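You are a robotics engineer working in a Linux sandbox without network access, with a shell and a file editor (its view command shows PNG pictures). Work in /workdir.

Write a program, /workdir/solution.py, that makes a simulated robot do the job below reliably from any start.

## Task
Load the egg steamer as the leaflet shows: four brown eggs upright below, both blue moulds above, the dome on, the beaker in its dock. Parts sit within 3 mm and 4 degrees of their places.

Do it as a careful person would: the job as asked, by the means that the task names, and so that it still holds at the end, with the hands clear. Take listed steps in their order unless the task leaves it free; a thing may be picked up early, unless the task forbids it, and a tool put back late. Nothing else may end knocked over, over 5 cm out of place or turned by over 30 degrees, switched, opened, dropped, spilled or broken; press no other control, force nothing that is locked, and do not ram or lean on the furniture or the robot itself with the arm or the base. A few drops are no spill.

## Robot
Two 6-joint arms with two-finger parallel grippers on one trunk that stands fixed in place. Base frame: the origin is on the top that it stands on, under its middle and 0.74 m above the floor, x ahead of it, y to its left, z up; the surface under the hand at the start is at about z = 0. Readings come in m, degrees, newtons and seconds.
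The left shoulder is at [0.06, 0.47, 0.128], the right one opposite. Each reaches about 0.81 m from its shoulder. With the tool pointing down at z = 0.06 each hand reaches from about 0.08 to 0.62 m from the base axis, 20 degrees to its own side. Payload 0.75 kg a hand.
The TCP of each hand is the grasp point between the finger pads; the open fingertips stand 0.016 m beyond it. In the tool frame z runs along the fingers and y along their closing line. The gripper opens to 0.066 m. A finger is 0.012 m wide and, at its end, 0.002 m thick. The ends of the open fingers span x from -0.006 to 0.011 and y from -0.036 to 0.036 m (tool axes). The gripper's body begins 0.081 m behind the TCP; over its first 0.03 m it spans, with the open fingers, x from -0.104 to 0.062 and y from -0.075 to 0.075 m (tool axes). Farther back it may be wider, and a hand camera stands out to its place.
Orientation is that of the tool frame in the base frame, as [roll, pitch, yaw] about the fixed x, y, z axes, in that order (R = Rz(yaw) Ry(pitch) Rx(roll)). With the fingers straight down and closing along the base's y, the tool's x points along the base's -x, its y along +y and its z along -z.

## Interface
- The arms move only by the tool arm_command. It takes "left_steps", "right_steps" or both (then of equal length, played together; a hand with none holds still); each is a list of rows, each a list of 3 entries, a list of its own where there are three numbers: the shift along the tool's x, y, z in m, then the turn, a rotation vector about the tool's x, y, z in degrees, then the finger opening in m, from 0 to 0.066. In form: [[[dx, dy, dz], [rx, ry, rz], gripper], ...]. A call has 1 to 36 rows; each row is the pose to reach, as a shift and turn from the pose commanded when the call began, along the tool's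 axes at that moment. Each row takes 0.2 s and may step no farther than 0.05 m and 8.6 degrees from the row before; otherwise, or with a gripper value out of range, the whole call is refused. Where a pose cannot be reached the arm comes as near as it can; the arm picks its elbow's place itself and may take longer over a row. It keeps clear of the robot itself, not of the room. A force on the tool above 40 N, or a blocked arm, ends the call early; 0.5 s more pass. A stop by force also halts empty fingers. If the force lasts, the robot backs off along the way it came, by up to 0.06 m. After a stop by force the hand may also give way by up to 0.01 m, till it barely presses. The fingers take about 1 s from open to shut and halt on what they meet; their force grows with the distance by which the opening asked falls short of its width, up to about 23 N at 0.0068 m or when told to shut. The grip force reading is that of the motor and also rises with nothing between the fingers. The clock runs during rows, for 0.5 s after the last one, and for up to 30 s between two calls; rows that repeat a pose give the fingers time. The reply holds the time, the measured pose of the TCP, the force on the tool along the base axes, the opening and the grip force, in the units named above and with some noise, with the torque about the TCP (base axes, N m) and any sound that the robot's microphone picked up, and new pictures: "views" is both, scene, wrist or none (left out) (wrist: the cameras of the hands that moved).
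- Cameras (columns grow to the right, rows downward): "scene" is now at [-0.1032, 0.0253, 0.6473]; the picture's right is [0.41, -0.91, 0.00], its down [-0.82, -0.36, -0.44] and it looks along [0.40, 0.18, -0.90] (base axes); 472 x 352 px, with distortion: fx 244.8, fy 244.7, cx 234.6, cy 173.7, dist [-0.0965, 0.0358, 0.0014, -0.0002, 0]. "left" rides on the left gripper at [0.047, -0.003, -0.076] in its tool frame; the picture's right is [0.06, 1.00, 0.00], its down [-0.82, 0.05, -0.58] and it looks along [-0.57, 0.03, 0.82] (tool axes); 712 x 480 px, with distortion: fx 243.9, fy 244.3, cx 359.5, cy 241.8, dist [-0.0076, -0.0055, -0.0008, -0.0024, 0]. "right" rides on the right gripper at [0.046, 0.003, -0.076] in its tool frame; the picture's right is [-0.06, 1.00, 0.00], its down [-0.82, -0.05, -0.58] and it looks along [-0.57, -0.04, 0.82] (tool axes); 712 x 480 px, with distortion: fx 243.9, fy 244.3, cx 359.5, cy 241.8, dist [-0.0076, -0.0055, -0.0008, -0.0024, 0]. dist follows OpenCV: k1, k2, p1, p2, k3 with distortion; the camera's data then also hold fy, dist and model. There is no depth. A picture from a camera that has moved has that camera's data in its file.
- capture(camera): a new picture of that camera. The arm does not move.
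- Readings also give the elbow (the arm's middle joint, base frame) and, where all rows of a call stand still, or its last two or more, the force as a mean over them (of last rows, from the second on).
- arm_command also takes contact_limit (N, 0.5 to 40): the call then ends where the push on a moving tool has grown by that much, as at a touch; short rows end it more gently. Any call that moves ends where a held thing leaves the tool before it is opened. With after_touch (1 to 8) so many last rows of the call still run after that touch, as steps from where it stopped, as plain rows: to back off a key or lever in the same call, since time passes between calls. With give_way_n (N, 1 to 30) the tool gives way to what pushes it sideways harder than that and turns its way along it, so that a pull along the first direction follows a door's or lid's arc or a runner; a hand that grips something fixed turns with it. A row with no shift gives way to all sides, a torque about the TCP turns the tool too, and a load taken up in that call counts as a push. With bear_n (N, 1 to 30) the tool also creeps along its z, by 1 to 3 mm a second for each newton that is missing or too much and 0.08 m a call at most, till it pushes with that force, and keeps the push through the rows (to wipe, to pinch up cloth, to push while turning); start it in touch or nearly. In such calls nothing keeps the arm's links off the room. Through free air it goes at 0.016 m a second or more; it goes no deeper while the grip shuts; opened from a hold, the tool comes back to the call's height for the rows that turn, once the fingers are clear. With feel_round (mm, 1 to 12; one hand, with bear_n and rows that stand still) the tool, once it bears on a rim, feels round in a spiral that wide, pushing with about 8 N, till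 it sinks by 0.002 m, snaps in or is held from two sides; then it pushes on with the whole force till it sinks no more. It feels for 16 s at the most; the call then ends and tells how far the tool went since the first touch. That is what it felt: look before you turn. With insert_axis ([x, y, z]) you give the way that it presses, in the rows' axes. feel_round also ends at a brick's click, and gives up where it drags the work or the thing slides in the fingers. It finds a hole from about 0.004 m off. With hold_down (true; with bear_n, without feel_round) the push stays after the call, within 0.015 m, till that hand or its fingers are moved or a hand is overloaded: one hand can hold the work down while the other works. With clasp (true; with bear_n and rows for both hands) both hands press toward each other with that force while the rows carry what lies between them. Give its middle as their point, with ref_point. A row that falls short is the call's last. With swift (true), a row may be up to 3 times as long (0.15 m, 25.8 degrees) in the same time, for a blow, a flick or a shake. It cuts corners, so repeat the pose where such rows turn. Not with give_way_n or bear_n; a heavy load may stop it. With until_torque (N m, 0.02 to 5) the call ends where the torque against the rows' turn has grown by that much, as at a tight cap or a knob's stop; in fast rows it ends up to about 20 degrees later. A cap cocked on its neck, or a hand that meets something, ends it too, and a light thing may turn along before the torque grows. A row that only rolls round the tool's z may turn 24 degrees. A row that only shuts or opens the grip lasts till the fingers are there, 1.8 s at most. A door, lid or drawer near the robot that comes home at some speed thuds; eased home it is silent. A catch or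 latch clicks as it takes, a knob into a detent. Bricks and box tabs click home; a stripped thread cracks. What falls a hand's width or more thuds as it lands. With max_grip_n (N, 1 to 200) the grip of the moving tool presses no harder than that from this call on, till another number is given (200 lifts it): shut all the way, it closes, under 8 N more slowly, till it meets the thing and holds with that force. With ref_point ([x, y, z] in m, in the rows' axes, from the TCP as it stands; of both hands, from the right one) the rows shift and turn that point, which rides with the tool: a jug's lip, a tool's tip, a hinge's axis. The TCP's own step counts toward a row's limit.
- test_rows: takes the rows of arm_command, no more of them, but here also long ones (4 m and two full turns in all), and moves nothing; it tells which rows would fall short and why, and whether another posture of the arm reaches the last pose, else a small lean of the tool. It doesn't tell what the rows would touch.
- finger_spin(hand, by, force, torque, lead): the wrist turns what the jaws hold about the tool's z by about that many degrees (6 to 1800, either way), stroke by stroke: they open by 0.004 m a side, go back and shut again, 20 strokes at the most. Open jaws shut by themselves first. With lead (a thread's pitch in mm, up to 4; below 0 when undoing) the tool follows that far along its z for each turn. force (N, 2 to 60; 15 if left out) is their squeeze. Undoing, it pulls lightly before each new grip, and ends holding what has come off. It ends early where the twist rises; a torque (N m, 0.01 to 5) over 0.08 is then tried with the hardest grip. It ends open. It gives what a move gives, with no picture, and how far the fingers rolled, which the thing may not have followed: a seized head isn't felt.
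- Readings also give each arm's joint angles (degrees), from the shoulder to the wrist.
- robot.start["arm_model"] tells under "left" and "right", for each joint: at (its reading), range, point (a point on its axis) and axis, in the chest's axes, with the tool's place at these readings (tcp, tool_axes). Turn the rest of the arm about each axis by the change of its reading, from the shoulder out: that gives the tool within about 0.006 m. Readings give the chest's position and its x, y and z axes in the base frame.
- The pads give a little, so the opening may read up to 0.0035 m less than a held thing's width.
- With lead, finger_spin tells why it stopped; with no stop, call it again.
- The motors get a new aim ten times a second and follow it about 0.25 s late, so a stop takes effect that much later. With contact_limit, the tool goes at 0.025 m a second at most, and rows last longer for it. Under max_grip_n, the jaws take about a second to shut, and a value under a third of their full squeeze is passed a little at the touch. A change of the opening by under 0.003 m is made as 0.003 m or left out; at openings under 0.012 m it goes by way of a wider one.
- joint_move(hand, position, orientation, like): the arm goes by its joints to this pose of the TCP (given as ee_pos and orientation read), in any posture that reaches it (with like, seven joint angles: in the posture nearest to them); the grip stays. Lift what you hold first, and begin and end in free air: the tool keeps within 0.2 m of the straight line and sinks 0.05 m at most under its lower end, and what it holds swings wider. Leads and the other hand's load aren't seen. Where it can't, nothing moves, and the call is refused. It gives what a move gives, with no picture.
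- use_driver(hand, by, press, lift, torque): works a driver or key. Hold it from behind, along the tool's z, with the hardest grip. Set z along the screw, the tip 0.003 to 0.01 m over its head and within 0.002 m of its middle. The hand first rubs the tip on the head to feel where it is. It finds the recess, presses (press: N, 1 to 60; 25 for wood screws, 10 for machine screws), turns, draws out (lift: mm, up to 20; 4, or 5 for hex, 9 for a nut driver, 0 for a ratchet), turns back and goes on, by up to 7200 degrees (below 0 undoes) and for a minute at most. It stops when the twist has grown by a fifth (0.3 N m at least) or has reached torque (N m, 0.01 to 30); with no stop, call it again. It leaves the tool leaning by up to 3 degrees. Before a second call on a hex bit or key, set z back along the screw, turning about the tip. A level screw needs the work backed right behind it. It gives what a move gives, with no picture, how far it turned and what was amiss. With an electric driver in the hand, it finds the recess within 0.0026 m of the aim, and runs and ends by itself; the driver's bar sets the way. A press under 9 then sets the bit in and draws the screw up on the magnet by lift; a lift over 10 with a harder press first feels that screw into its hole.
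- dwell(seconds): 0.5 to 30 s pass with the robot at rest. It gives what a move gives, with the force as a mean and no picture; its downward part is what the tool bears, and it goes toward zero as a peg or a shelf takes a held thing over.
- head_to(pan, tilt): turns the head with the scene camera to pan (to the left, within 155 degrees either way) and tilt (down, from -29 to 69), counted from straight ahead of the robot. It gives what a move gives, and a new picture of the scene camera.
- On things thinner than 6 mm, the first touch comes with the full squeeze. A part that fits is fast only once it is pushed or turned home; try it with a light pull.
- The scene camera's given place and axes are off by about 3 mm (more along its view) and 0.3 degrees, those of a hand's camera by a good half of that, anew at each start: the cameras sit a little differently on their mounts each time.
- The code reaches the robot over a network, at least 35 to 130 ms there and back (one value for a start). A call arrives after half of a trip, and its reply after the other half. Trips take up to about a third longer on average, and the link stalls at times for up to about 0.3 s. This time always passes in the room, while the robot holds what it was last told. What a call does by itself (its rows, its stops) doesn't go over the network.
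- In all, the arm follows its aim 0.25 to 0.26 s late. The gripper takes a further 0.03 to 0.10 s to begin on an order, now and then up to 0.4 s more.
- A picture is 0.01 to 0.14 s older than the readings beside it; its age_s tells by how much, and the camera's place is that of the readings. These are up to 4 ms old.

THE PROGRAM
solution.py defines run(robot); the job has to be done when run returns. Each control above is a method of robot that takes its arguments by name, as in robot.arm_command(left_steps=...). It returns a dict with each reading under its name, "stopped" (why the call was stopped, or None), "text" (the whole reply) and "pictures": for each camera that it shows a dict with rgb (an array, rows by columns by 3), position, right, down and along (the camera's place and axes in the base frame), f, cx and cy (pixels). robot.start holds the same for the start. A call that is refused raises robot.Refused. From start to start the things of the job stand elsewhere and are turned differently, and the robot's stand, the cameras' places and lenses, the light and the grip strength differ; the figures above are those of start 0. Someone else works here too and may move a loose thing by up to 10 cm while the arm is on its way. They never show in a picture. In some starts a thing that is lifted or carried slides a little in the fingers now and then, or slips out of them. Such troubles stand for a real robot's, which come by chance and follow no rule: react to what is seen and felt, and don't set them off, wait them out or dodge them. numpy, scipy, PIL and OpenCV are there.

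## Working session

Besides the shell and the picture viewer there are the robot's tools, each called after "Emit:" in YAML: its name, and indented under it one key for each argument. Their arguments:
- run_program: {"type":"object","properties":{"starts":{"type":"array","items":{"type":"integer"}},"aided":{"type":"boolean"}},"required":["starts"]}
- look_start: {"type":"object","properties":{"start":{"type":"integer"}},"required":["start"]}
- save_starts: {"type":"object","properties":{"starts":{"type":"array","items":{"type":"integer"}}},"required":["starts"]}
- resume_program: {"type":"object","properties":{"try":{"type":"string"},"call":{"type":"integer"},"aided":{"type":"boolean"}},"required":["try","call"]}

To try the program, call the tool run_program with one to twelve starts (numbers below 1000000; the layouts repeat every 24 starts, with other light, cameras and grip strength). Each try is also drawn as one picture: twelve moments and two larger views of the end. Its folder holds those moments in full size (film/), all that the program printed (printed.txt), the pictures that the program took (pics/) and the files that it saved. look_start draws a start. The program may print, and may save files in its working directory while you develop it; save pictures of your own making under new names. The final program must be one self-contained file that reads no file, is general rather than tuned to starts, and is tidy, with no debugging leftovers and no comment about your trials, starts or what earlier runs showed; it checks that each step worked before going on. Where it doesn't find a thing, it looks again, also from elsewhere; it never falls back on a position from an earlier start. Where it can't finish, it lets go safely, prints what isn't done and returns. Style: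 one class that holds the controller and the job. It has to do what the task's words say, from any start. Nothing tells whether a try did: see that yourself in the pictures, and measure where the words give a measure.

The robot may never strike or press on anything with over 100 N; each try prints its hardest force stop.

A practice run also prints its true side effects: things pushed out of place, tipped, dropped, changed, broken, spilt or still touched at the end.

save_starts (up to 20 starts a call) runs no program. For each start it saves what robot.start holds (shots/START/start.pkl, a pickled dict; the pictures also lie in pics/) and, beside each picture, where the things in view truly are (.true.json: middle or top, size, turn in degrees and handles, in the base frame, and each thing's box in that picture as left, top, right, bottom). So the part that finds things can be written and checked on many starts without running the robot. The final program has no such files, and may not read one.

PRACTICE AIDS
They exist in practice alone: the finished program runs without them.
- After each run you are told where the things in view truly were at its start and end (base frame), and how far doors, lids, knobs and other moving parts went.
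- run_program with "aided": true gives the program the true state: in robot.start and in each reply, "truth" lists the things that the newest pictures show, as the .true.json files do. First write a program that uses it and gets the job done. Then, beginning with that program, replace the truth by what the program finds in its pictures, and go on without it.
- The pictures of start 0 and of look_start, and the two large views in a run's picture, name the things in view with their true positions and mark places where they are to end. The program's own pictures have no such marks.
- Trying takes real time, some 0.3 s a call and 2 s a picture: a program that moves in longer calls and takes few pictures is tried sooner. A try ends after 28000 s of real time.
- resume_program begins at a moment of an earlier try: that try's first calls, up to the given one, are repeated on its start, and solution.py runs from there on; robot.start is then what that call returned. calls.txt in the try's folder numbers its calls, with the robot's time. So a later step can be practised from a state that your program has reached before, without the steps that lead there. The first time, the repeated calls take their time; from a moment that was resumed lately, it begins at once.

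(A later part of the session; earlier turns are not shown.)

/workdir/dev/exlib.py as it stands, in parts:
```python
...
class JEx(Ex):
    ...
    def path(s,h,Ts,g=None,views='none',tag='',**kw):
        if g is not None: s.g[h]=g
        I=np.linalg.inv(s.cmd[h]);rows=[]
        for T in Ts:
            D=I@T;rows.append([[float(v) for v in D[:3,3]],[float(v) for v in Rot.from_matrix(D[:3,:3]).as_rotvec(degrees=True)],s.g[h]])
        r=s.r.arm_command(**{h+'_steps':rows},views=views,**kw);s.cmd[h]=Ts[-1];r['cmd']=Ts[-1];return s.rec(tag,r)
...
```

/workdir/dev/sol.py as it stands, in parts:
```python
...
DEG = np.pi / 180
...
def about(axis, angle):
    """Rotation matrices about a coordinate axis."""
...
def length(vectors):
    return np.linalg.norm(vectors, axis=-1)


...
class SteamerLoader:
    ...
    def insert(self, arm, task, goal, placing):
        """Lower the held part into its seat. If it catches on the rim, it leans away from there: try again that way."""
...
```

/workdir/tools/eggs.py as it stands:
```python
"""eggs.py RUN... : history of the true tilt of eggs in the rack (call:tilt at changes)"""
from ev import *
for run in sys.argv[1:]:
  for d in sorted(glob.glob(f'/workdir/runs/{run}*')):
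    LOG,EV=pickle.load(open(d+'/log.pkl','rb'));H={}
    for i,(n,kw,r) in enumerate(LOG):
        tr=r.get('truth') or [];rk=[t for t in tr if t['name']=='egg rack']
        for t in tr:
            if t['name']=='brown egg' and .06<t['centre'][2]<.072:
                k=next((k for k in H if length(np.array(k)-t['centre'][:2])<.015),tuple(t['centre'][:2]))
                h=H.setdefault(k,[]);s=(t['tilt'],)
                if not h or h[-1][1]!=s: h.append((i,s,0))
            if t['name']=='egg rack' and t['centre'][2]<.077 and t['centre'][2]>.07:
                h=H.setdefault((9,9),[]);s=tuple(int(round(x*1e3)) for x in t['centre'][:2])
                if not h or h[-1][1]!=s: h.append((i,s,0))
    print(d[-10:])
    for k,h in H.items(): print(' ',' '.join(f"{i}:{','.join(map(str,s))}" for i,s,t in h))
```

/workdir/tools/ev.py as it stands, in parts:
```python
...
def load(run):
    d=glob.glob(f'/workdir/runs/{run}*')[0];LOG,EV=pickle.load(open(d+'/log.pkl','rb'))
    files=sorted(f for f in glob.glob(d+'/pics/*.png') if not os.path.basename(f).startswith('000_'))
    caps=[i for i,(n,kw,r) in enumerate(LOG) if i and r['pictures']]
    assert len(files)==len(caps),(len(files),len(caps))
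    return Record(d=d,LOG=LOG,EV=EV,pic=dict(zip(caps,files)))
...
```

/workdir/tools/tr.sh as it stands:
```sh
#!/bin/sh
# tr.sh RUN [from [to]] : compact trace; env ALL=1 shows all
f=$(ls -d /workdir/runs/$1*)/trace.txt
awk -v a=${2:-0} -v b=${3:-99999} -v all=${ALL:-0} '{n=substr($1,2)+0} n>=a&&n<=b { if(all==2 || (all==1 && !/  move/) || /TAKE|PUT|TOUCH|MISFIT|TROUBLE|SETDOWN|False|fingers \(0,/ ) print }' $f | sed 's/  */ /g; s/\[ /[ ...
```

```bash
cd /workdir && C=130 ALL=2 tools/tr.sh 020_start3 46 63 | grep move; python - <<'EOF'
import sys;sys.path.insert(0,'/workdir/tools')
from ev import *
# true final offsets of parts relative to the base (base frame), from all aided runs
for d in sorted(glob.glob('/workdir/runs/0[12]*/log.pkl'))[-12:]:
    L=pickle.load(open(d,'rb'))[0];S={}
    for n,kw,r in L:
        tr=r.get('truth') or [];b=[t for t in tr if t['name']=='egg steamer base']
        for t in tr:
            z={'egg rack':.075,'upper tier':.099,'steamer dome':.144,'water pan':.038}.get(t['name'])
            if b and z and abs(t['centre'][2]-z)<.0011 and t['tilt']==0:
                a=b[0]['yaw']*DEG;o=about(Z,-a)@(np.array(t['centre'])-b[0]['centre'])*1e3+(23,0,0)
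                if length(o[:2])<8: S.setdefault(t['name'][-4:],set()).add((round(float(o[0]),1),round(float(o[1]),1)))
    if S: print(d[14:24],S)
EOF
```

```text
[46 t89] move l [392.1 154.5 110.] miss [-0.4 -1. -0.5] [-0.1 -0.1 0.] F [0.9, -0.7, 2.0]
[47 t90] move l [392.1 154.5 110.] miss [-1. -0.2 0.4] [0.2 0.1 -0.1] F [-3.4, 2.7, -2.8]
[48 t91] move l [392.1 154.5 110.] miss [-1. -0.2 0.5] [0.2 0.1 -0.1] F [1.7, -1.4, 0.4]
[49 t92] move l [392.1 154.5 105.] miss [0.2 0.2 1.4] [-0.1 -0.1 -0.] F [-0.6, 0.5, 6.0]
[50 t93] move l [392.1 154.5 100.8] miss [-0. 1.2 3.5] [-0.1 -0.1 0.1] F [-1.8, 2.3, 6.7]
[52 t95] move l [392.1 154.3 119.] miss [0.4 -0.1 0.8] [-0.1 -0. 0.] F [-4.2, 4.4, -1.9]
[54 t96] move l [392.4 156.8 109.9] miss [-0.5 -0.6 -0.3] [-0.2 0.1 0.4] F [0.4, 0.5, 1.7]
[55 t97] move l [392.4 156.8 104.2] miss [-0. -1.4 2.1] [-0.3 -0.2 -0.1] F [0.5, -0.9, 3.8]
[56 t99] move l [392.4 156.8 100.8] miss [-0.4 -2.8 3.4] [-0.4 -0.5 -0.2] F [1.7, -2.3, 5.4]
[58 t100] move l [392. 154.3 118.8] miss [-1. 1. 0.] [-0.1 0.1 0.] F [6.0, -6.4, -0.9]
[60 t102] move l [392.3 152.4 109.7] miss [-1.1 1. -0.8] [0.1 -0. -0.1] F [0.2, 0.5, 1.9]
[61 t103] move l [392.3 152.4 109.7] miss [-0.5 0.1 0.3] [0.2 -0. -0.1] F [-4.6, 5.1, -0.5]
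[62 t104] move l [392.3 152.4 104.5] miss [0.1 0.9 1.6] [0. -0.1 -0.] F [-1.6, 3.4, 6.4]
[63 t105] move l [392.3 152.4 100.6] miss [0.3 2.2 2.9] [-0. 0. 0.2] F [-3.2, 4.9, 8.9]
017_start0 {' pan': {(-1.0, 0.2)}, 'rack': {(-1.0, 0.2), (-0.0, 0.2), (-0.1, 1.2), (0.9, 1.2)}}
018_start0 {' pan': {(-0.1, 1.2)}, 'rack': {(1.0, -0.8), (-0.0, 0.2), (1.0, 0.2), (1.0, -1.8)}, 'tier': {(-0.0, 0.2), (0.9, 1.2)}, 'dome': {(1.9, 1.3)}}
019_start2 {' pan': {(2.0, 0.6), (1.0, 0.6), (2.0, 1.6)}, 'rack': {(1.0, 0.6), (1.0, -0.4)}, 'tier': {(0.0, -0.4), (1.0, 0.6), (-0.0, 0.6)}, 'dome': {(-0.0, 0.6), (1.0, 0.6)}}
020_start1 {' pan': {(0.6, -0.1)}, 'rack': {(1.5, -1.3), (0.8, 0.9), (-0.5, -0.9), (-0.3, 0.1), (0.5, -1.1)}, 'tier': {(0.6, -0.1)}, 'dome': {(1.6, -0.3)}}
020_start3 {' pan': {(-0.1, 0.4)}}
020_start7 {' pan': {(0.8, 1.1)}, 'rack': {(0.9, 0.1), (-1.1, -0.1), (0.0, -1.0), (-1.0, -1.1), (-0.1, -0.0), (1.0, -0.9)}, 'tier': {(0.8, 1.1), (-0.1, -0.0), (0.9, 0.1), (0.0, -1.0)}, 'dome': {(1.9, 0.2), (1.8, 1.2)}}
020_start8 {' pan': {(-0.0, -0.2), (0.0, -1.2)}, 'rack': {(1.0, -0.2), (1.9, 0.9), (2.0, -0.1), (0.9, 0.8)}}
```

```bash
cd /workdir && for s in 1 7 8; do C=140 tools/tr.sh 020_start$s | grep -E "MISFIT egg|TROUBLE the egg do" | cut -d' ' -f1,4-13,18-19; done; python tools/eggs.py 020_start1 020_start7 020_start8 2>&1 | tail -20
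```

```text
[74 egg* [0.5 1.2 0.3 0.] [-0.5 -0.4 1.2 -0.1 0.3] 67.] tilt
[80 egg [0.4 0.3 0.6 0.] [-0.2 -0. 0.3 0.6 -0.1] 67.] tilt
[98 egg* [0.5 0.9 0.3 0.] [-0.5 -0.1 0.9 0.3 0.1] 67.] tilt
[104 egg [0.9 1.1 2.7 0.] [-1.6 1.4 -1. 1.2 2.4] 66.] tilt
[121 egg* [0.7 1.4 0.3 0.] [-0.8 -0.1 1.4 0.1 0.3] 69.] tilt
[127 egg [1.1 2.2 3.2 0.] [-0.1 1.3 -2.2 2.4 -2.] 66.] tilt
[127 the egg doesn't sit well
[144 egg* [0.2 1.2 0.1 0.] [-0.2 0.1 -1.2 -0.1 0.] 67.] tilt
[150 egg [0.2 1.5 2.2 0.] [-1.2 -0.2 -1.5 -0.1 2.2] 67.] tilt
[168 egg* [0.5 0.6 0.1 0.] [0.4 -0.4 0.6 -0.1 -0.1] 67.] tilt
[174 egg [1.3 0.8 1. 0.] [1.3 0.1 0.8 1. 0.] 67.] tilt
[82 egg* [1.1 0.9 0.2 0.] [-1.2 -0. 0.9 0. 0.2] 68.] tilt
[88 egg [0.5 0.7 3.4 0.] [-2.1 0.5 -0.6 1.1 3.2] 66.] tilt
[88 the egg doesn't sit well
[106 egg* [0.3 0.7 0.4 0.] [0.2 0.3 -0.7 0. -0.4] 66.] tilt
[112 egg [0.1 0.7 0.7 0.] [-0. 0.4 -0.7 0.7 0.1] 66.] tilt
[129 egg* [0.4 1.3 0.1 0.] [-0.3 -0.3 -1.3 0. -0.1] 67.] tilt
[135 egg [0.2 0.6 2.2 0.] [-0.3 0.9 -0.6 2.1 0.4] 67.] tilt
[152 egg* [0.2 0.9 0.2 0.] [-0. 0.2 0.9 0.1 0.1] 67.] tilt
[158 egg [1.2 1.4 2. 0.] [1.2 -0.7 -1.4 1. -1.8] 66.] tilt
[175 egg* [0.4 0.1 0.1 0.] [0.4 -0.1 -0.1 -0.1 0.] 67.] tilt
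[181 egg [0.3 0.1 0.9 0.] [-0.1 0. 0.1 0.2 0.9] 67.] tilt
[98 egg* [0.2 0.2 0.3 0.] [-0.2 0. 0.2 0.3 0.1] 66.] tilt
[104 egg [0.2 0.1 4.3 0.] [-2. 0.8 0. 1.8 3.9] 66.] tilt
[104 the egg doesn't sit well
[154 egg* [0.6 0. 0.6 0.] [-0.6 -0.2 -0. 0.3 0.4] 67.] tilt
[160 egg [0.2 0.8 1.4 0.] [-0.4 -0.8 0.8 -1.1 0.9] 67.] tilt
[199 egg* [0.5 0.1 0.1 0.] [-0.1 -0.6 0.1 -0.1 -0.] 66.] tilt
[205 egg [0.6 0.5 1.9 0.] [-0.7 0.2 -0.5 1.5 1.2] 66.] tilt
020_start1
  52:356,212 73:357,211 99:355,210 122:355,211 135:355,212 167:355,211 169:355,212
  73:0 97:1 99:2 287:1
  96:1 99:2 170:1
  120:1 122:2 143:3
  159:0
  167:1 170:2
020_start7
  58:406,273 83:406,272 96:405,272 105:405,273 153:406,274 174:405,274
  81:2 83:5 104:0
  128:1 153:2 323:1
  150:0 153:1 176:0
  174:1
020_start8
  76:350,254 97:350,253 111:351,253 112:350,254 198:351,254
  96:4 152:0
  197:1
```

```bash
cd /workdir; ls dev dev/src tools; wc -l dev/src/*; cat dev/build.sh; cat dev/src/p4_job.py
```

```text
dev:
build.sh
devlog.py
ex1.py
ex2.py
ex3.py
ex4.py
exlib.py
sol.py
sol_018.py
src
src_019

dev/src:
p1_geometry.py
p2_shapes.py
p3_vision.py
p4_job.py
p5_job.py

tools:
b_base.py
b_egg.py
b_egg2.py
b_pan.py
b_rest.py
ba.py
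band.py
cal.py
col.py
dv.py
ed.py
eggs.py
ev.py
g1.py
g2.py
g3.py
geo.py
jl.py
m2.py
mock.py
mont.py
ms.py
rel.py
s1.py
s2.py
s3.py
s4.py
st.py
t1.py
t2.py
t3.py
t4.py
t_egg.py
t_lock.py
tab.py
tr.sh
tt.py
zf.py
zm.py
  190 dev/src/p1_geometry.py
  247 dev/src/p2_shapes.py
  270 dev/src/p3_vision.py
  590 dev/src/p4_job.py
  369 dev/src/p5_job.py
 1666 total
#!/bin/sh
# dev/sol.py = clean program; solution.py = with dev logging unless "final"
cd /workdir; cat dev/src/p*.py > dev/sol.py
if [ "$1" = final ]; then cp dev/sol.py solution.py; else cat dev/sol.py dev/devlog.py > solution.py; fi
# ---------------------------------------------------------------------------- the job's figures

# Errors of an arm: joint offsets, sag for each N m, the camera's mount; then their deviations.
OFFSET, SAG, MOUNT, ARM_ERRORS = slice(0, 6), slice(6, 12), slice(12, 18), 18
ARM_DOUBT = np.r_[np.array([1.2, 1.2, 1.2, 2, 2, 2, 0.01, 0.1, 0.15, 0.6, 0.6, 0.6]) * DEG,
                  np.full(3, 1.3 * MM), np.full(3, 0.2 * DEG)]
SCENE = slice(2 * ARM_ERRORS, 2 * ARM_ERRORS + 6)
SCENE_DOUBT = np.r_[3 * MM, 3 * MM, 5 * MM, np.full(3, 0.35 * DEG)]

# How far the joints' aims lead their readings: for each N m of weight, for friction, and for friction with each N m.
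LAG = np.array([[0, 0.1, 0.1, 0.3, 0.3, 0.3], [0.16, 0.28, 0.18, 0.17, 0.19, 0.13], [0, 0.04, 0.04, 0.04, 0.04, 0]]) * DEG
LAG_DOUBT = np.r_[np.zeros(6), 0.35 * LAG.ravel()]

ROW_SHIFT, ROW_TURN = 0.035, 7 * DEG
WIDE_OPEN, LEAST_OPEN = 0.066, 0.0122
GOOD_MATCH, POOR_MATCH = 0.6, 0.4
LANDMARKS = ("base", "rack", "tier", "holder")
TRIES = 12
RELAY_EFFORT, DROP_EFFORT = 4.5, 0.05 / MM
TOUCH = 2.2 * MM
ASIDE = np.array([(0, 0), (1, 1), (-1, -1), (1, -1), (-1, 1), (0, 0)]) * 1.1 * MM

# What is looked for, in this order: how many there are, and the least score that counts as a find.
SOUGHT = {"leaflet": (1, 0.25), "base": (1, 0.38), "holder": (1, 0.25), "rack": (1, 0.27), "dome": (1, 0.42),
          "tier": (1, 0.3), "pan": (1, 0.36), "egg": (4, 0.45), "mould": (2, 0.35), "beaker": (1, 0.2)}


def on_table(pose):
    return pose[Z, 3] < 4 * MM


def easiest(ways):
    return min(ways, key=lambda way: way.effort)


def grip(height, depth, width, slack, force, pitches, tilt=1.5, press=2.5, sway=2.0):
    """How a part is held: at what height, how far beyond the TCP, its width there, the slack of the open fingers,
    the squeeze (N) and the hand's pitches; how far it may lean in its seat, how far it is pressed beyond it,
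    and how far it tends to tip in the fingers."""
    return Record(point=np.array([0, 0, height * MM]), depth=depth * MM, width=width * MM, slack=slack * MM, force=force,
                  release=(width + slack / 3) * MM, press=press * MM, pitches=np.array(pitches) * DEG, sway=sway,
                  limits=np.array([3.2 * MM, 2.8 * MM, tilt * DEG, 3.5 * DEG]))


GRIPS = {
    "pan": grip(15, 11.5, 2.7, 10, 200, (0,), tilt=2.5),
    "rack": grip(43, 5, 16, 20, 200, (0, 10, 20, 30, -10, -20)),
    "egg": grip(30, 9, 43, 19, 13, (0, 12, 24, 36, -12, -24), tilt=2.8, press=0, sway=0.6),
    "tier": grip(78, 4, 13, 20, 200, (0, 10, 20, 30, 40, -10)),
    "mould": grip(27, 6, 48, 17, 6, (0, 12, 24, 36, -12, -24), tilt=3.5),
    "dome": grip(59, 7, 28, 20, 200, (0, 10, 20, 30, -10, -20)),
    "beaker": grip(54, 9, 35.5, 20, 8, (0, 10, 20, 30, 40, 50, -10, -20, -30, -40), tilt=4),
}


def step(kind, host, places, height, entry, drops=(0,)):
    """A part goes to one of these places on its host, which guides it from the entry's height on.

    Where the hand has no room to follow it all the way down, it slides the last bit, one of the drops, by itself.
    """
    return Record(kind=kind, host=host, seats=frame([(x * MM, y * MM, height * MM) for x, y in places]),
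                  entry=entry * MM, drops=np.array(drops) * MM)


STEPS = [step("pan", "base", [(0, 0)], 28.3, 22, drops=[15]), step("rack", "base", [(0, 0)], 50.4, 10),
         step("egg", "rack", RACK_HOLES, -12.3, 8), step("tier", "base", [(0, 0)], 54.4, 7),
         step("mould", "tier", TIER_RINGS, 55.8, 5), step("dome", "tier", [(0, 0)], 55.8, 7),
         step("beaker", "base", [DOCK], 8, 20, drops=[0, 6, 12])]


# ---------------------------------------------------------------------------- controller and job

class SteamerLoader:
    """A step that goes wrong raises RuntimeError; the job then looks round and tries it afresh."""

    def __init__(self, robot):
        self.robot = robot
        self.errors = np.zeros(SCENE.stop)
        self.doubt = np.diag(np.r_[ARM_DOUBT, ARM_DOUBT, SCENE_DOUBT] ** 2)
        self.things = []
        self.overview = None
        self.tries, self.random = 0, np.random.default_rng(0)
        self.arms = [self.new_arm(name, index) for index, name in enumerate(("left", "right"))]
        self.note(robot.start)
        for arm in self.arms:
            self.forget_aim(arm)
            arm.mount = inverse(arm.read_pose) @ camera_as_read(robot.start["pictures"][arm.name])
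        for kind, (count, _) in SOUGHT.items():
            for _ in range(count):
                self.add_thing(kind)
        self.base = next(thing for thing in self.things if thing.kind == "base")

    def new_arm(self, name, index):
        links = links_of(self.robot.start["arm_model"][name], np.array(self.robot.start["chest position"]))
        return Record(name=name, links=links, slot=slice(index * ARM_ERRORS, (index + 1) * ARM_ERRORS), joints=None,
                      held=None, calibrated=False, opening=WIDE_OPEN, squeeze=200, lag=LAG, lag_doubt=np.diag(LAG_DOUBT ** 2),
                      rest=frame(links.shoulder * [0, 1, 0] + (0.25, 0, 0.27)) @ pointing(0))

    # ------------------------------------------------------------------------ what is known

    def note(self, reply):
        """Take in the readings of a reply. The farther a joint turns, the less its old offset holds."""
        for arm in self.arms:
            if arm.name + "_ee_pos" in reply:
                rotation = Rotation.from_euler("xyz", reply[arm.name + "_orientation"], degrees=True).as_matrix()
                arm.read_pose = frame(reply[arm.name + "_ee_pos"], rotation)
                arm.gap = reply[arm.name + "_finger_gap"]
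                joints = joints_for(arm.links, arm.read_pose)
                if arm.joints is not None:
                    index = np.arange(6) + arm.slot.start
                    self.doubt[index, index] += (0.1 * DEG) ** 2 * abs(joints - arm.joints)
                arm.joints = joints
        return reply

    def load(self, arm):
        return arm.held.model.mass if arm.held else 0.0

    def tool_pose(self, arm, joints=None, errors=None):
        """Where the tool truly is at these readings."""
        joints = arm.joints if joints is None else joints
        errors = (self.errors if errors is None else errors)[..., arm.slot]
        torques = weight_torques(arm.links, joints, self.load(arm))
        return chain(arm.links, joints + errors[..., OFFSET] + errors[..., SAG] * torques).tool

    def readings_for(self, arm, poses):
        """The joint readings at which the tool truly has these poses."""
        aims = poses
        for _ in range(3):
            aims = aims @ inverse(self.tool_pose(arm, joints_for(arm.links, aims))) @ poses
        return joints_for(arm.links, aims)

    def camera_pose(self, view, errors=None):
        errors = self.errors if errors is None else errors
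        if view.arm is None:
            return view.as_read @ pose_of(errors[..., SCENE])
        return self.tool_pose(view.arm, view.joints, errors) @ view.arm.mount @ pose_of(errors[..., view.arm.slot][..., MOUNT])

    def place_of(self, thing, errors=None):
        return self.tool_pose(thing.holder, errors=errors) @ thing.pose if thing.holder else thing.pose

    def of_kind(self, kind):
        return [thing for thing in self.things if thing.kind == kind and not thing.lost]

    def add_thing(self, kind):
        slot = slice(len(self.doubt), len(self.doubt) + 6)
        self.doubt = np.pad(self.doubt, (0, 6))
        self.things.append(Record(kind=kind, model=SHAPES[kind], slot=slot, pose=frame((9, 9, 0)), holder=None, seat=None,
                                  lost=True, fresh=True, doubtful=False, sought=False, misfits=0, misses=[]))

    def riders(self, thing):
        """The parts that go along when this thing is moved."""
        return [other for other in self.things if thing is self.base and other.seat is not None]

    def lose(self, thing):
        """A seated part counts as lost together with the base, and is found again with it."""
        thing = thing if thing.seat is None else self.base
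        for other in [thing] + self.riders(thing):
            other.lost, other.sought = True, False

    def assume(self, thing, pose, doubt):
        """Forget what was known of a thing's pose and begin again from this one."""
        thing.pose, thing.lost = pose, False
        self.doubt[thing.slot] = self.doubt[:, thing.slot] = 0
        self.doubt[thing.slot, thing.slot] = doubt

    # ------------------------------------------------------------------------ looking

    def look(self, arm=None):
        """A new view from a hand's camera or the scene camera, with the robot's own bodies masked."""
        name = arm.name if arm else "scene"
        picture = self.robot.capture(camera=name)["pictures"][name]
        view = view_of(picture)
        view.arm, view.as_read = arm, camera_as_read(picture)
        if arm:
            view.joints = arm.joints = joints_for(arm.links, view.as_read @ inverse(arm.mount))
        into_camera = inverse(self.camera_pose(view))
        for other in self.arms:
            bodies = [moved(self.tool_pose(other), points) for points in hand_bodies(other.gap)]
            if other is arm:
                bodies = bodies[:2]
            else:
                limbs = chain(other.links, other.joints)
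                cube = grid((-0.03, 0.03), (-0.03, 0.03), (-0.03, 0.03))
                bodies += [np.vstack([limbs.elbow + cube, end + cube]) for end in (limbs.wrist, other.links.shoulder)]
            mask_bodies(view, [moved(into_camera, points) for points in bodies], 7 if arm else 2)
        return view

    def blockers(self, thing, pose, eye):
        """The other things that may stand between an eye and a thing at this pose."""
        found = []
        for other in self.things:
            if other is not thing and not other.lost:
                place = self.place_of(other)
                sight, offset = eye - pose[:3, 3], place[:3, 3] - pose[:3, 3]
                aside = length(offset - np.clip(offset @ sight / (sight @ sight), 0, 1) * sight)
                if aside < thing.model.radius + other.model.radius + other.model.height:
                    found.append((inverse(place) @ pose, other.model.blocks))
        return found + [(inverse(other.pose) @ thing.pose, other.model.blocks) for other in self.riders(thing) if other.lost]

    def relation(self, view, thing):
        """A thing's pose in the camera's frame, and how it changes with all that the filter keeps."""
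        errors = self.errors + NUDGE * np.vstack([np.zeros(len(self.errors)), np.eye(len(self.errors))])
        poses = inverse(self.camera_pose(view, errors)) @ self.place_of(thing, errors)
        slopes = np.zeros((6, len(self.doubt)))
        slopes[:, :len(self.errors)] = twist_of(inverse(poses[0]) @ poses[1:]).T / NUDGE
        slopes[:, thing.slot] = np.eye(6)
        return poses[0], slopes

    def fit(self, view, thing, slack=0.0):
        """Fit a thing to a view, allowing for the filter's doubt and this much more."""
        guess, slopes = self.relation(view, thing)
        camera, place = self.camera_pose(view), self.place_of(thing)
        doubt = slopes @ self.doubt @ slopes.T + fit_bias(view, thing.model, guess) + slack
        sway = np.sqrt(np.trace(doubt[:3, :3]) + np.trace(doubt[3:, 3:]) * thing.model.radius ** 2)
        wide = sway * view.focal[0] / length(guess[:3, 3]) > 2.5
        fit = best_fit(view, thing.model, guess, doubt, self.blockers(thing, place, camera[:3, 3]), wide)
        if fit:
            fit.slack = slack
        return fit

    def absorb(self, view, thing, fit):
        """Update the filter with a fit."""
        self.doubt[thing.slot, thing.slot] += fit.slack
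        noise = np.eye(len(fit.pulls)) + fit.slopes @ fit_bias(view, thing.model, fit.pose) @ fit.slopes.T
        errors, poses = self.errors, [other.pose for other in self.things]
        change = np.zeros(len(self.doubt))
        for _ in range(2):
            guess, slopes = self.relation(view, thing)
            slopes = fit.slopes @ slopes
            surprise = fit.pulls - fit.slopes @ twist_of(inverse(fit.pose) @ guess) + slopes @ change
            gain = np.linalg.solve(slopes @ self.doubt @ slopes.T + noise, slopes @ self.doubt).T
            change = gain @ surprise
            self.errors = errors + change[:len(errors)]
            for other, pose in zip(self.things, poses):
                other.pose = pose @ pose_of(change[other.slot])
        kept = np.eye(len(self.doubt)) - gain @ slopes
        self.doubt = kept @ self.doubt @ kept.T + gain @ noise @ gain.T

    def measure(self, view, thing, slack=None, least=POOR_MATCH):
        """True if the thing shows where it was expected or within the slack, False if not, None if it is hidden."""
        fit = self.fit(view, thing)
        if fit is None or fit.count < 20:
            return None
        if slack is not None and (fit.match < GOOD_MATCH or fit.strain > 12):
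            wider = self.fit(view, thing, slack)
            if (wider and wider.count >= 20 and wider.strain < 18
                    and wider.match - 0.004 * wider.strain > fit.match - 0.004 * fit.strain + 0.08):
                fit = wider
        if fit.match < least or fit.strain > 60:
            return False
        self.absorb(view, thing, fit)
        return True

    def settle_turn(self, view, thing):
        """From afar a thing's quarter turns look alike. Pick the right one in a view from close by."""
        pose, matches = thing.pose, []
        quarters = spin(np.arange(0, max(thing.model.period - DEG, DEG), np.pi / 2))
        for quarter in quarters:
            thing.pose = pose @ quarter
            fit = self.fit(view, thing, self.slack_of(thing))
            matches.append(fit.match * fit.count ** 0.3 if fit else 0.0)
        thing.pose, thing.fresh = pose, np.sum(np.array(matches) > 0.85 * max(matches)) != 1
        if np.argmax(matches):
            self.assume(thing, pose @ quarters[np.argmax(matches)], self.slack_of(thing) / 2)

    def slack_of(self, thing):
        """How a thing may have shifted since it was last seen: in the fingers, or on what it stands on."""
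< truncated lines 339-416 >
... def review(self, view):
        """Check the loose things against a view, and search it for those that are lost."""
        loose = [thing for thing in self.things if not thing.holder and thing.seat is None]
        for thing in loose:
            if not thing.lost and thing.kind != "leaflet" and self.measure(view, thing) is False:
                self.lose(thing)
        for thing in loose:
            if thing.lost:
                self.search(view, thing)

    def look_round(self, needed):
        """Review the table; while something is missing, again with the arms aside and then through the hands' cameras.

        What was sought in vain like this is only sought again when its kind is needed.
        """
        def lookouts():
            yield None
            for arm in self.arms:
                self.park(arm)
            yield None
            for arm in self.arms:
                spots = [(x, share * arm.links.shoulder[Y]) for x, share in ((0.3, 0.6), (0.17, 0.35), (0.15, 1.1), (0.42, 0.9))]
                for spot in [self.base.pose[:2, 3] + (0.02, 0)] * (not self.base.lost) + spots:
                    pose = frame((*spot, 0.24)) @ pointing(0)
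                    if not arm.held and self.reachable(arm, pose) and self.attempt(self.travel, arm, pose):
                        yield arm
                self.park(arm)

        for arm in lookouts():
            view = self.look(arm)
            self.overview = self.overview if arm else view
            self.review(view)
            if not any(thing.lost and (thing.kind in needed or not thing.sought) for thing in self.things):
                return
        for thing in self.things:
            thing.sought = thing.lost

    def bare_spots(self, thing):
        """Upright poses, well apart, at which the last overview shows room to set a thing down."""
        view, room = self.overview, thing.model.radius + 0.012
        camera = self.camera_pose(view)
        spots = grid(np.arange(0.06, 0.5, 0.01), np.arange(-0.15, 0.65, 0.01), [0])
        for other in self.arms:
            spots = spots[length(spots[:, :2] - other.links.shoulder[:2]) > 0.12 + room]
        spots = spots[self.vacant(spots, thing, room)]
        pixels = project(view, moved(inverse(camera) @ frame(spots), np.vstack([ring(disc(r / MM), 0) for r in (room / 2, room)]) * MM))
        plain = (colour_maps(view, camera)["table"][cells(view, pixels)] > 0.3) | ~in_sight(view, pixels)
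        spots = spots[plain.mean(-1) > 0.9]
        ranks = sum(self.vacant(spots, thing, room + more).astype(float) for more in (0.01, 0.02, 0.03))
        chosen = []
        while len(spots) and ranks.max() >= 0:
            chosen.append(spots[ranks.argmax()])
            ranks[length(spots - chosen[-1]) < 0.06] = -1
        return list(frame(np.reshape(chosen, (-1, 3)), about(Z, heading(self.place_of(thing)))))

    # ------------------------------------------------------------------------ room to move

    def reachable(self, arm, poses):
        joints = joints_for(arm.links, poses)
        span = length(poses[..., :3, 3] - arm.links.hand * poses[..., :3, Z] - arm.links.shoulder)
        within = (joints > arm.links.limits[:, 0] + 7 * DEG) & (joints < arm.links.limits[:, 1] - 7 * DEG)
        return within.all(-1) & (span < REACH + MM) & (joints[..., 4] > 14 * DEG) & (abs(joints[..., 3]) < 100 * DEG)

    def clearance(self, arm, poses, gap, apart=(), cargo=False):
        """The least room round the hand, the arm and, with cargo, the held thing at each of these tool poses."""
        points, extra = hand_points(gap)
        if cargo and arm.held:
            skin = moved(arm.held.pose, arm.held.model.skin)
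            points, extra = np.vstack([points, skin]), np.r_[extra, np.zeros(len(skin))]
        limbs = chain(arm.links, joints_for(arm.links, poses))
        forearm = limbs.wrist[:, None] + np.linspace(0, 1, 9)[:, None] * (limbs.elbow - limbs.wrist)[:, None]
        points, extra = np.concatenate([moved(poses, points), forearm], 1), np.r_[extra, np.full(9, 0.04)]
        obstacles = [(np.eye(4), MAST)] + [(frame(other.links.shoulder * [1, 1, 0]), TURRET) for other in self.arms]
        obstacles += [(thing.pose, thing.model.blocks) for thing in self.things
                      if not thing.lost and not thing.holder and not any(thing is other for other in apart)]
        room = np.minimum(points[..., Z], 0.05 + extra)
        for pose, blocks in obstacles:
            local = moved(inverse(pose), points)
            low = np.r_[(blocks[:, :2] - blocks[:, 2:4]).min(0), blocks[:, 5].min()] - 0.09
            high = np.r_[(blocks[:, :2] + blocks[:, 2:4]).max(0), blocks[:, 6].max()] + 0.09
            near = (length(np.maximum(np.maximum(low - local, local - high) + 0.09, 0)) < room)
            room[near] = np.minimum(room[near], distance_from(blocks, local[near]))
        return (room - extra).min(-1)

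    def whim(self, count=None):
        """Chance costs that grow with the failed tries, so that a choice that failed isn't made over and over."""
        return 0.3 * max(self.tries - 1, 0) * self.random.random(count)

    def effort(self, arm, poses, gap, apart=(), rise=0.03):
        """How awkward it is to work at each of these tool poses and to come down to it; infinite if it can't be done."""
        flat = poses.reshape(-1, 4, 4)
        efforts = np.full(len(flat), np.inf)
        able = self.reachable(arm, flat) & self.reachable(arm, raised(flat, rise)) & (flat[:, Z, Z] < -0.45)
        if able.any():
            room = np.minimum(self.clearance(arm, flat[able], gap, apart), self.clearance(arm, raised(flat[able], rise), gap, apart))
            joints = joints_for(arm.links, flat[able])
            span = length(chain(arm.links, joints).wrist - arm.links.shoulder)
            efforts[able] = (np.where(room > 1.5 * MM, 2 * np.maximum(1 - room / 0.012, 0) ** 2, np.inf)
                             + np.maximum(span - 0.54, 0) / 0.04 + np.maximum(30 * DEG - joints[:, 4], 0) / (15 * DEG)
                             + 0.15 * joints[:, 5] ** 2 + 0.5 * joints[:, 3] ** 2 + self.whim(len(joints)))
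        return efforts.reshape(poses.shape[:-2])

    def paths(self, arm, start, goal):
        """Ways from one tool pose to another: up, across and down, the lowest and most direct first."""
        swing = heading(goal @ inverse(start))
        rest = twist_of(inverse(spin(swing) @ start) @ goal) * [0, 0, 0, 1, 1, 1]
        sideways = unit(np.cross((0, 0, 1), (goal - start)[:3, 3]))
        options = itertools.product((0, 0.02, 0.04, 0.07, 0.11, 0.16), (0, 0.04, -0.04, 0.09, -0.09, 0.16, -0.16), (True, False))
        for extra, bulge, level in sorted(options, key=lambda option: option[0] + 0.7 * abs(option[1])):
            heights = extra + (np.full(2, max(start[Z, 3], goal[Z, 3])) if level else np.r_[start[Z, 3], goal[Z, 3]])
            up, down = (upward(end, height - end[Z, 3]) for end, height in zip((start, goal), heights))
            for turn in (swing, swing - np.sign(swing) * 2 * np.pi)[:1 + (abs(swing) > 45 * DEG)]:
                run = length(goal[:3, 3] - start[:3, 3]) + 2 * abs(bulge)
                shares = np.linspace(0, 1, 2 + int(max(run / 0.015, abs(turn) / (6 * DEG), length(rest) / (6 * DEG))))[:, None]
                across = spin(turn * shares[:, 0]) @ start @ pose_of(shares * rest)
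                across[:, :3, 3] = ((1 - shares) * up[-1, :3, 3] + shares * down[-1, :3, 3]
                                    + 4 * shares * (1 - shares) * bulge * sideways)
                yield within_reach(arm.links, np.concatenate([up, across, down[::-1]]))

    def route(self, arm, goal):
        """A path to the goal with room all the way, or else the best one that is nowhere tighter than at its ends."""
        start = self.tool_pose(arm)
        gap = max(arm.gap, arm.opening)
        ends = self.clearance(arm, np.stack([start, goal]), gap, cargo=True)
        best = -0.02, None
        for path in self.paths(arm, start, goal):
            joints = joints_for(arm.links, path)
            margins = np.minimum(joints - arm.links.limits[:, 0], arm.links.limits[:, 1] - joints)
            if margins.min() < 2 * DEG or abs(np.diff(joints, axis=0)).max() > 35 * DEG:
                continue
            from_ends = length(path[:, None, :3, 3] - [start[:3, 3], goal[:3, 3]])
            wanted = np.minimum((ends - 2 * MM + 0.25 * np.maximum(from_ends - 0.02, 0)).min(1), 0.02)
            for stride in (6, 1):
                room = self.clearance(arm, path[::stride], gap, cargo=True)
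                shortfall = (room - wanted[::stride]).min()
                if shortfall <= best[0] or room.min() < min(ends.min() - 3 * MM, 5 * MM):
                    break
            else:
                best = shortfall, path
                if shortfall > 0:
                    break
        if best[1] is None:
            raise RuntimeError(f"no clear way for the {arm.name} hand")
        return best[1]

    # ------------------------------------------------------------------------ moving

    def lag_terms(self, arm, joints, side):
        """What the joints' lag grows with. Side is the way that each joint last turned, or 0."""
        torques = weight_torques(arm.links, joints, self.load(arm))
        return np.stack([-torques, side, side * abs(torques)])

    def forget_aim(self, arm):
        """The commanded pose isn't read, so it is guessed at the start and after a stop."""
        arm.aim = chain(arm.links, arm.joints + (arm.lag * self.lag_terms(arm, arm.joints, np.zeros(6))).sum(0)).tool
        arm.lag_doubt[:6, :6] += seen_from(inverse(arm.aim), spread(4, 0.7))

    def learn_lag(self, arm, side):
        """Correct the commanded pose and the lag by how far the joints that turned ended behind their aims."""
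        aims = joints_for(arm.links, NUDGES @ arm.aim)
        response = (aims[1:] - aims[0]).T / NUDGE
        terms = self.lag_terms(arm, arm.joints, side)
        scatter = seen_from(inverse(arm.aim), spread(0.6, 0.15))
        arm.lag_doubt[:6, :6] += 0.05 * scatter
        slopes = np.hstack([-response, *map(np.diag, terms)])
        noise = response @ scatter @ response.T + np.diag(np.where(side, 0.08 * DEG, 0.6 * DEG) ** 2)
        surprise = aims[0] - arm.joints - (arm.lag * terms).sum(0)
        if surprise @ np.linalg.solve(slopes @ arm.lag_doubt @ slopes.T + noise, surprise) > 40:
            arm.lag_doubt[:6, :6] += 100 * scatter
        gain = np.linalg.solve(slopes @ arm.lag_doubt @ slopes.T + noise, slopes @ arm.lag_doubt).T
        change = gain @ surprise
        arm.aim, arm.lag = pose_of(change[:6]) @ arm.aim, arm.lag + change[6:].reshape(LAG.shape)
        arm.lag_doubt -= gain @ slopes @ arm.lag_doubt

    def command(self, arm, aims):
        """Send these commanded tool poses as rows, in calls that each turn the tool by less than half a turn."""
        while aims:
            twists = itertools.takewhile(lambda twist: length(twist[3:]) < 170 * DEG, twist_of(inverse(arm.aim) @ aims[:36]))
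            rows = [[twist[:3].tolist(), (twist[3:] / DEG).tolist(), arm.opening] for twist in twists]
            reply = self.note(self.robot.arm_command(**{arm.name + "_steps": rows}, views="none", max_grip_n=arm.squeeze))
            arm.aim, aims = aims[len(rows) - 1], aims[len(rows):]
            if reply["stopped"]:
                self.forget_aim(arm)
                raise RuntimeError(f"the {arm.name} arm was stopped: {reply['stopped']}")

    def follow(self, arm, path, pace=ROW_SHIFT, free=True):
        """Lead the tool along true poses, aiming ahead of the joints by their lag. In free air, learn that lag."""
        joints = np.vstack([arm.joints, self.readings_for(arm, np.array(path))])
        tools = chain(arm.links, joints).tool
        steps = twist_of(inverse(tools[:-1]) @ tools[1:])
        run = np.r_[0, np.cumsum(np.maximum(length(steps[:, :3]) / pace, length(steps[:, 3:]) / ROW_TURN) + 1e-6)]
        shares = np.linspace(0, 1, 2 + int(1.4 * run[-1]))[1:]
        shares -= 0.4 * np.sin(2 * np.pi * shares) / (2 * np.pi)
        aims, reached, turned, side = [arm.aim], arm.joints, arm.joints, np.zeros(6)
        for here in np.stack([np.interp(shares * run[-1], run, column) for column in joints.T], -1):
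            turning = abs(here - reached) > 0.06 * DEG
            turned = np.where(turning & (side * (here - reached) < 0), reached, turned)
            side, reached = np.where(turning, np.sign(here - reached), side), np.where(turning, here, reached)
            aim = chain(arm.links, here + (arm.lag * self.lag_terms(arm, here, side)).sum(0)).tool
            twist = twist_of(inverse(aims[-1]) @ aim)
            count = 1 + int(max(length(twist[:3]) / 0.048, length(twist[3:]) / (8.3 * DEG)))
            aims += list(aims[-1] @ pose_of(np.arange(1, count + 1)[:, None] / count * twist))
        self.command(arm, aims[1:] + aims[-1:])
        if free:
            self.learn_lag(arm, side * (side * (arm.joints - turned) > 0.2 * DEG))

    def travel(self, arm, goal):
        self.follow(arm, self.route(arm, goal))

    def glide(self, arm, goal, pace=0.012, free=True):
        """Go straight to a pose near by."""
        start = self.tool_pose(arm)
        twist = twist_of(inverse(start) @ goal)
        self.follow(arm, start @ pose_of(np.linspace(0, 1, 2 + int(length(twist[:3]) / 0.01))[1:, None] * twist), pace, free)

    def settle(self, arm, goal, tolerance, point=np.eye(4)):
        """Go to a pose near by, and correct till a point that rides with the tool is within the tolerance sideways."""
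        for _ in range(3):
            self.glide(arm, goal)
            miss = twist_of(inverse(goal @ point) @ self.tool_pose(arm) @ point)
            shift = (goal @ point)[:3, :3] @ miss[:3]
            if length(shift[:2]) < tolerance and abs(shift[Z]) < 2 * tolerance and length(miss[3:]) < tolerance / 0.07:
                return

    def touch_down(self, arm, goal):
        """Lower the tool to the goal in short stages, but stop at a touch. Tells how far above the goal it ended."""
        while True:
            left = max(self.tool_pose(arm)[Z, 3] - goal[Z, 3] - 5.5 * MM, 0.0)
            left *= left > 1.5 * MM
            self.glide(arm, raised(goal, left), 0.004, free=False)
            short = self.tool_pose(arm)[Z, 3] - goal[Z, 3]
            if not left or short - left > TOUCH:
                return short

    def rise(self, arm, height):
        """Go straight up, as far as the arm reaches."""
        self.follow(arm, within_reach(arm.links, upward(self.tool_pose(arm), height)), 0.015)

    def set_fingers(self, arm, opening, squeeze=200):
        arm.opening, arm.squeeze = float(min(opening, WIDE_OPEN)), squeeze
        self.command(arm, [arm.aim] * 3)

    def park(self, arm):
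        if length(self.tool_pose(arm)[:3, 3] - arm.rest[:3, 3]) > 0.05:
            self.travel(arm, arm.rest)
```

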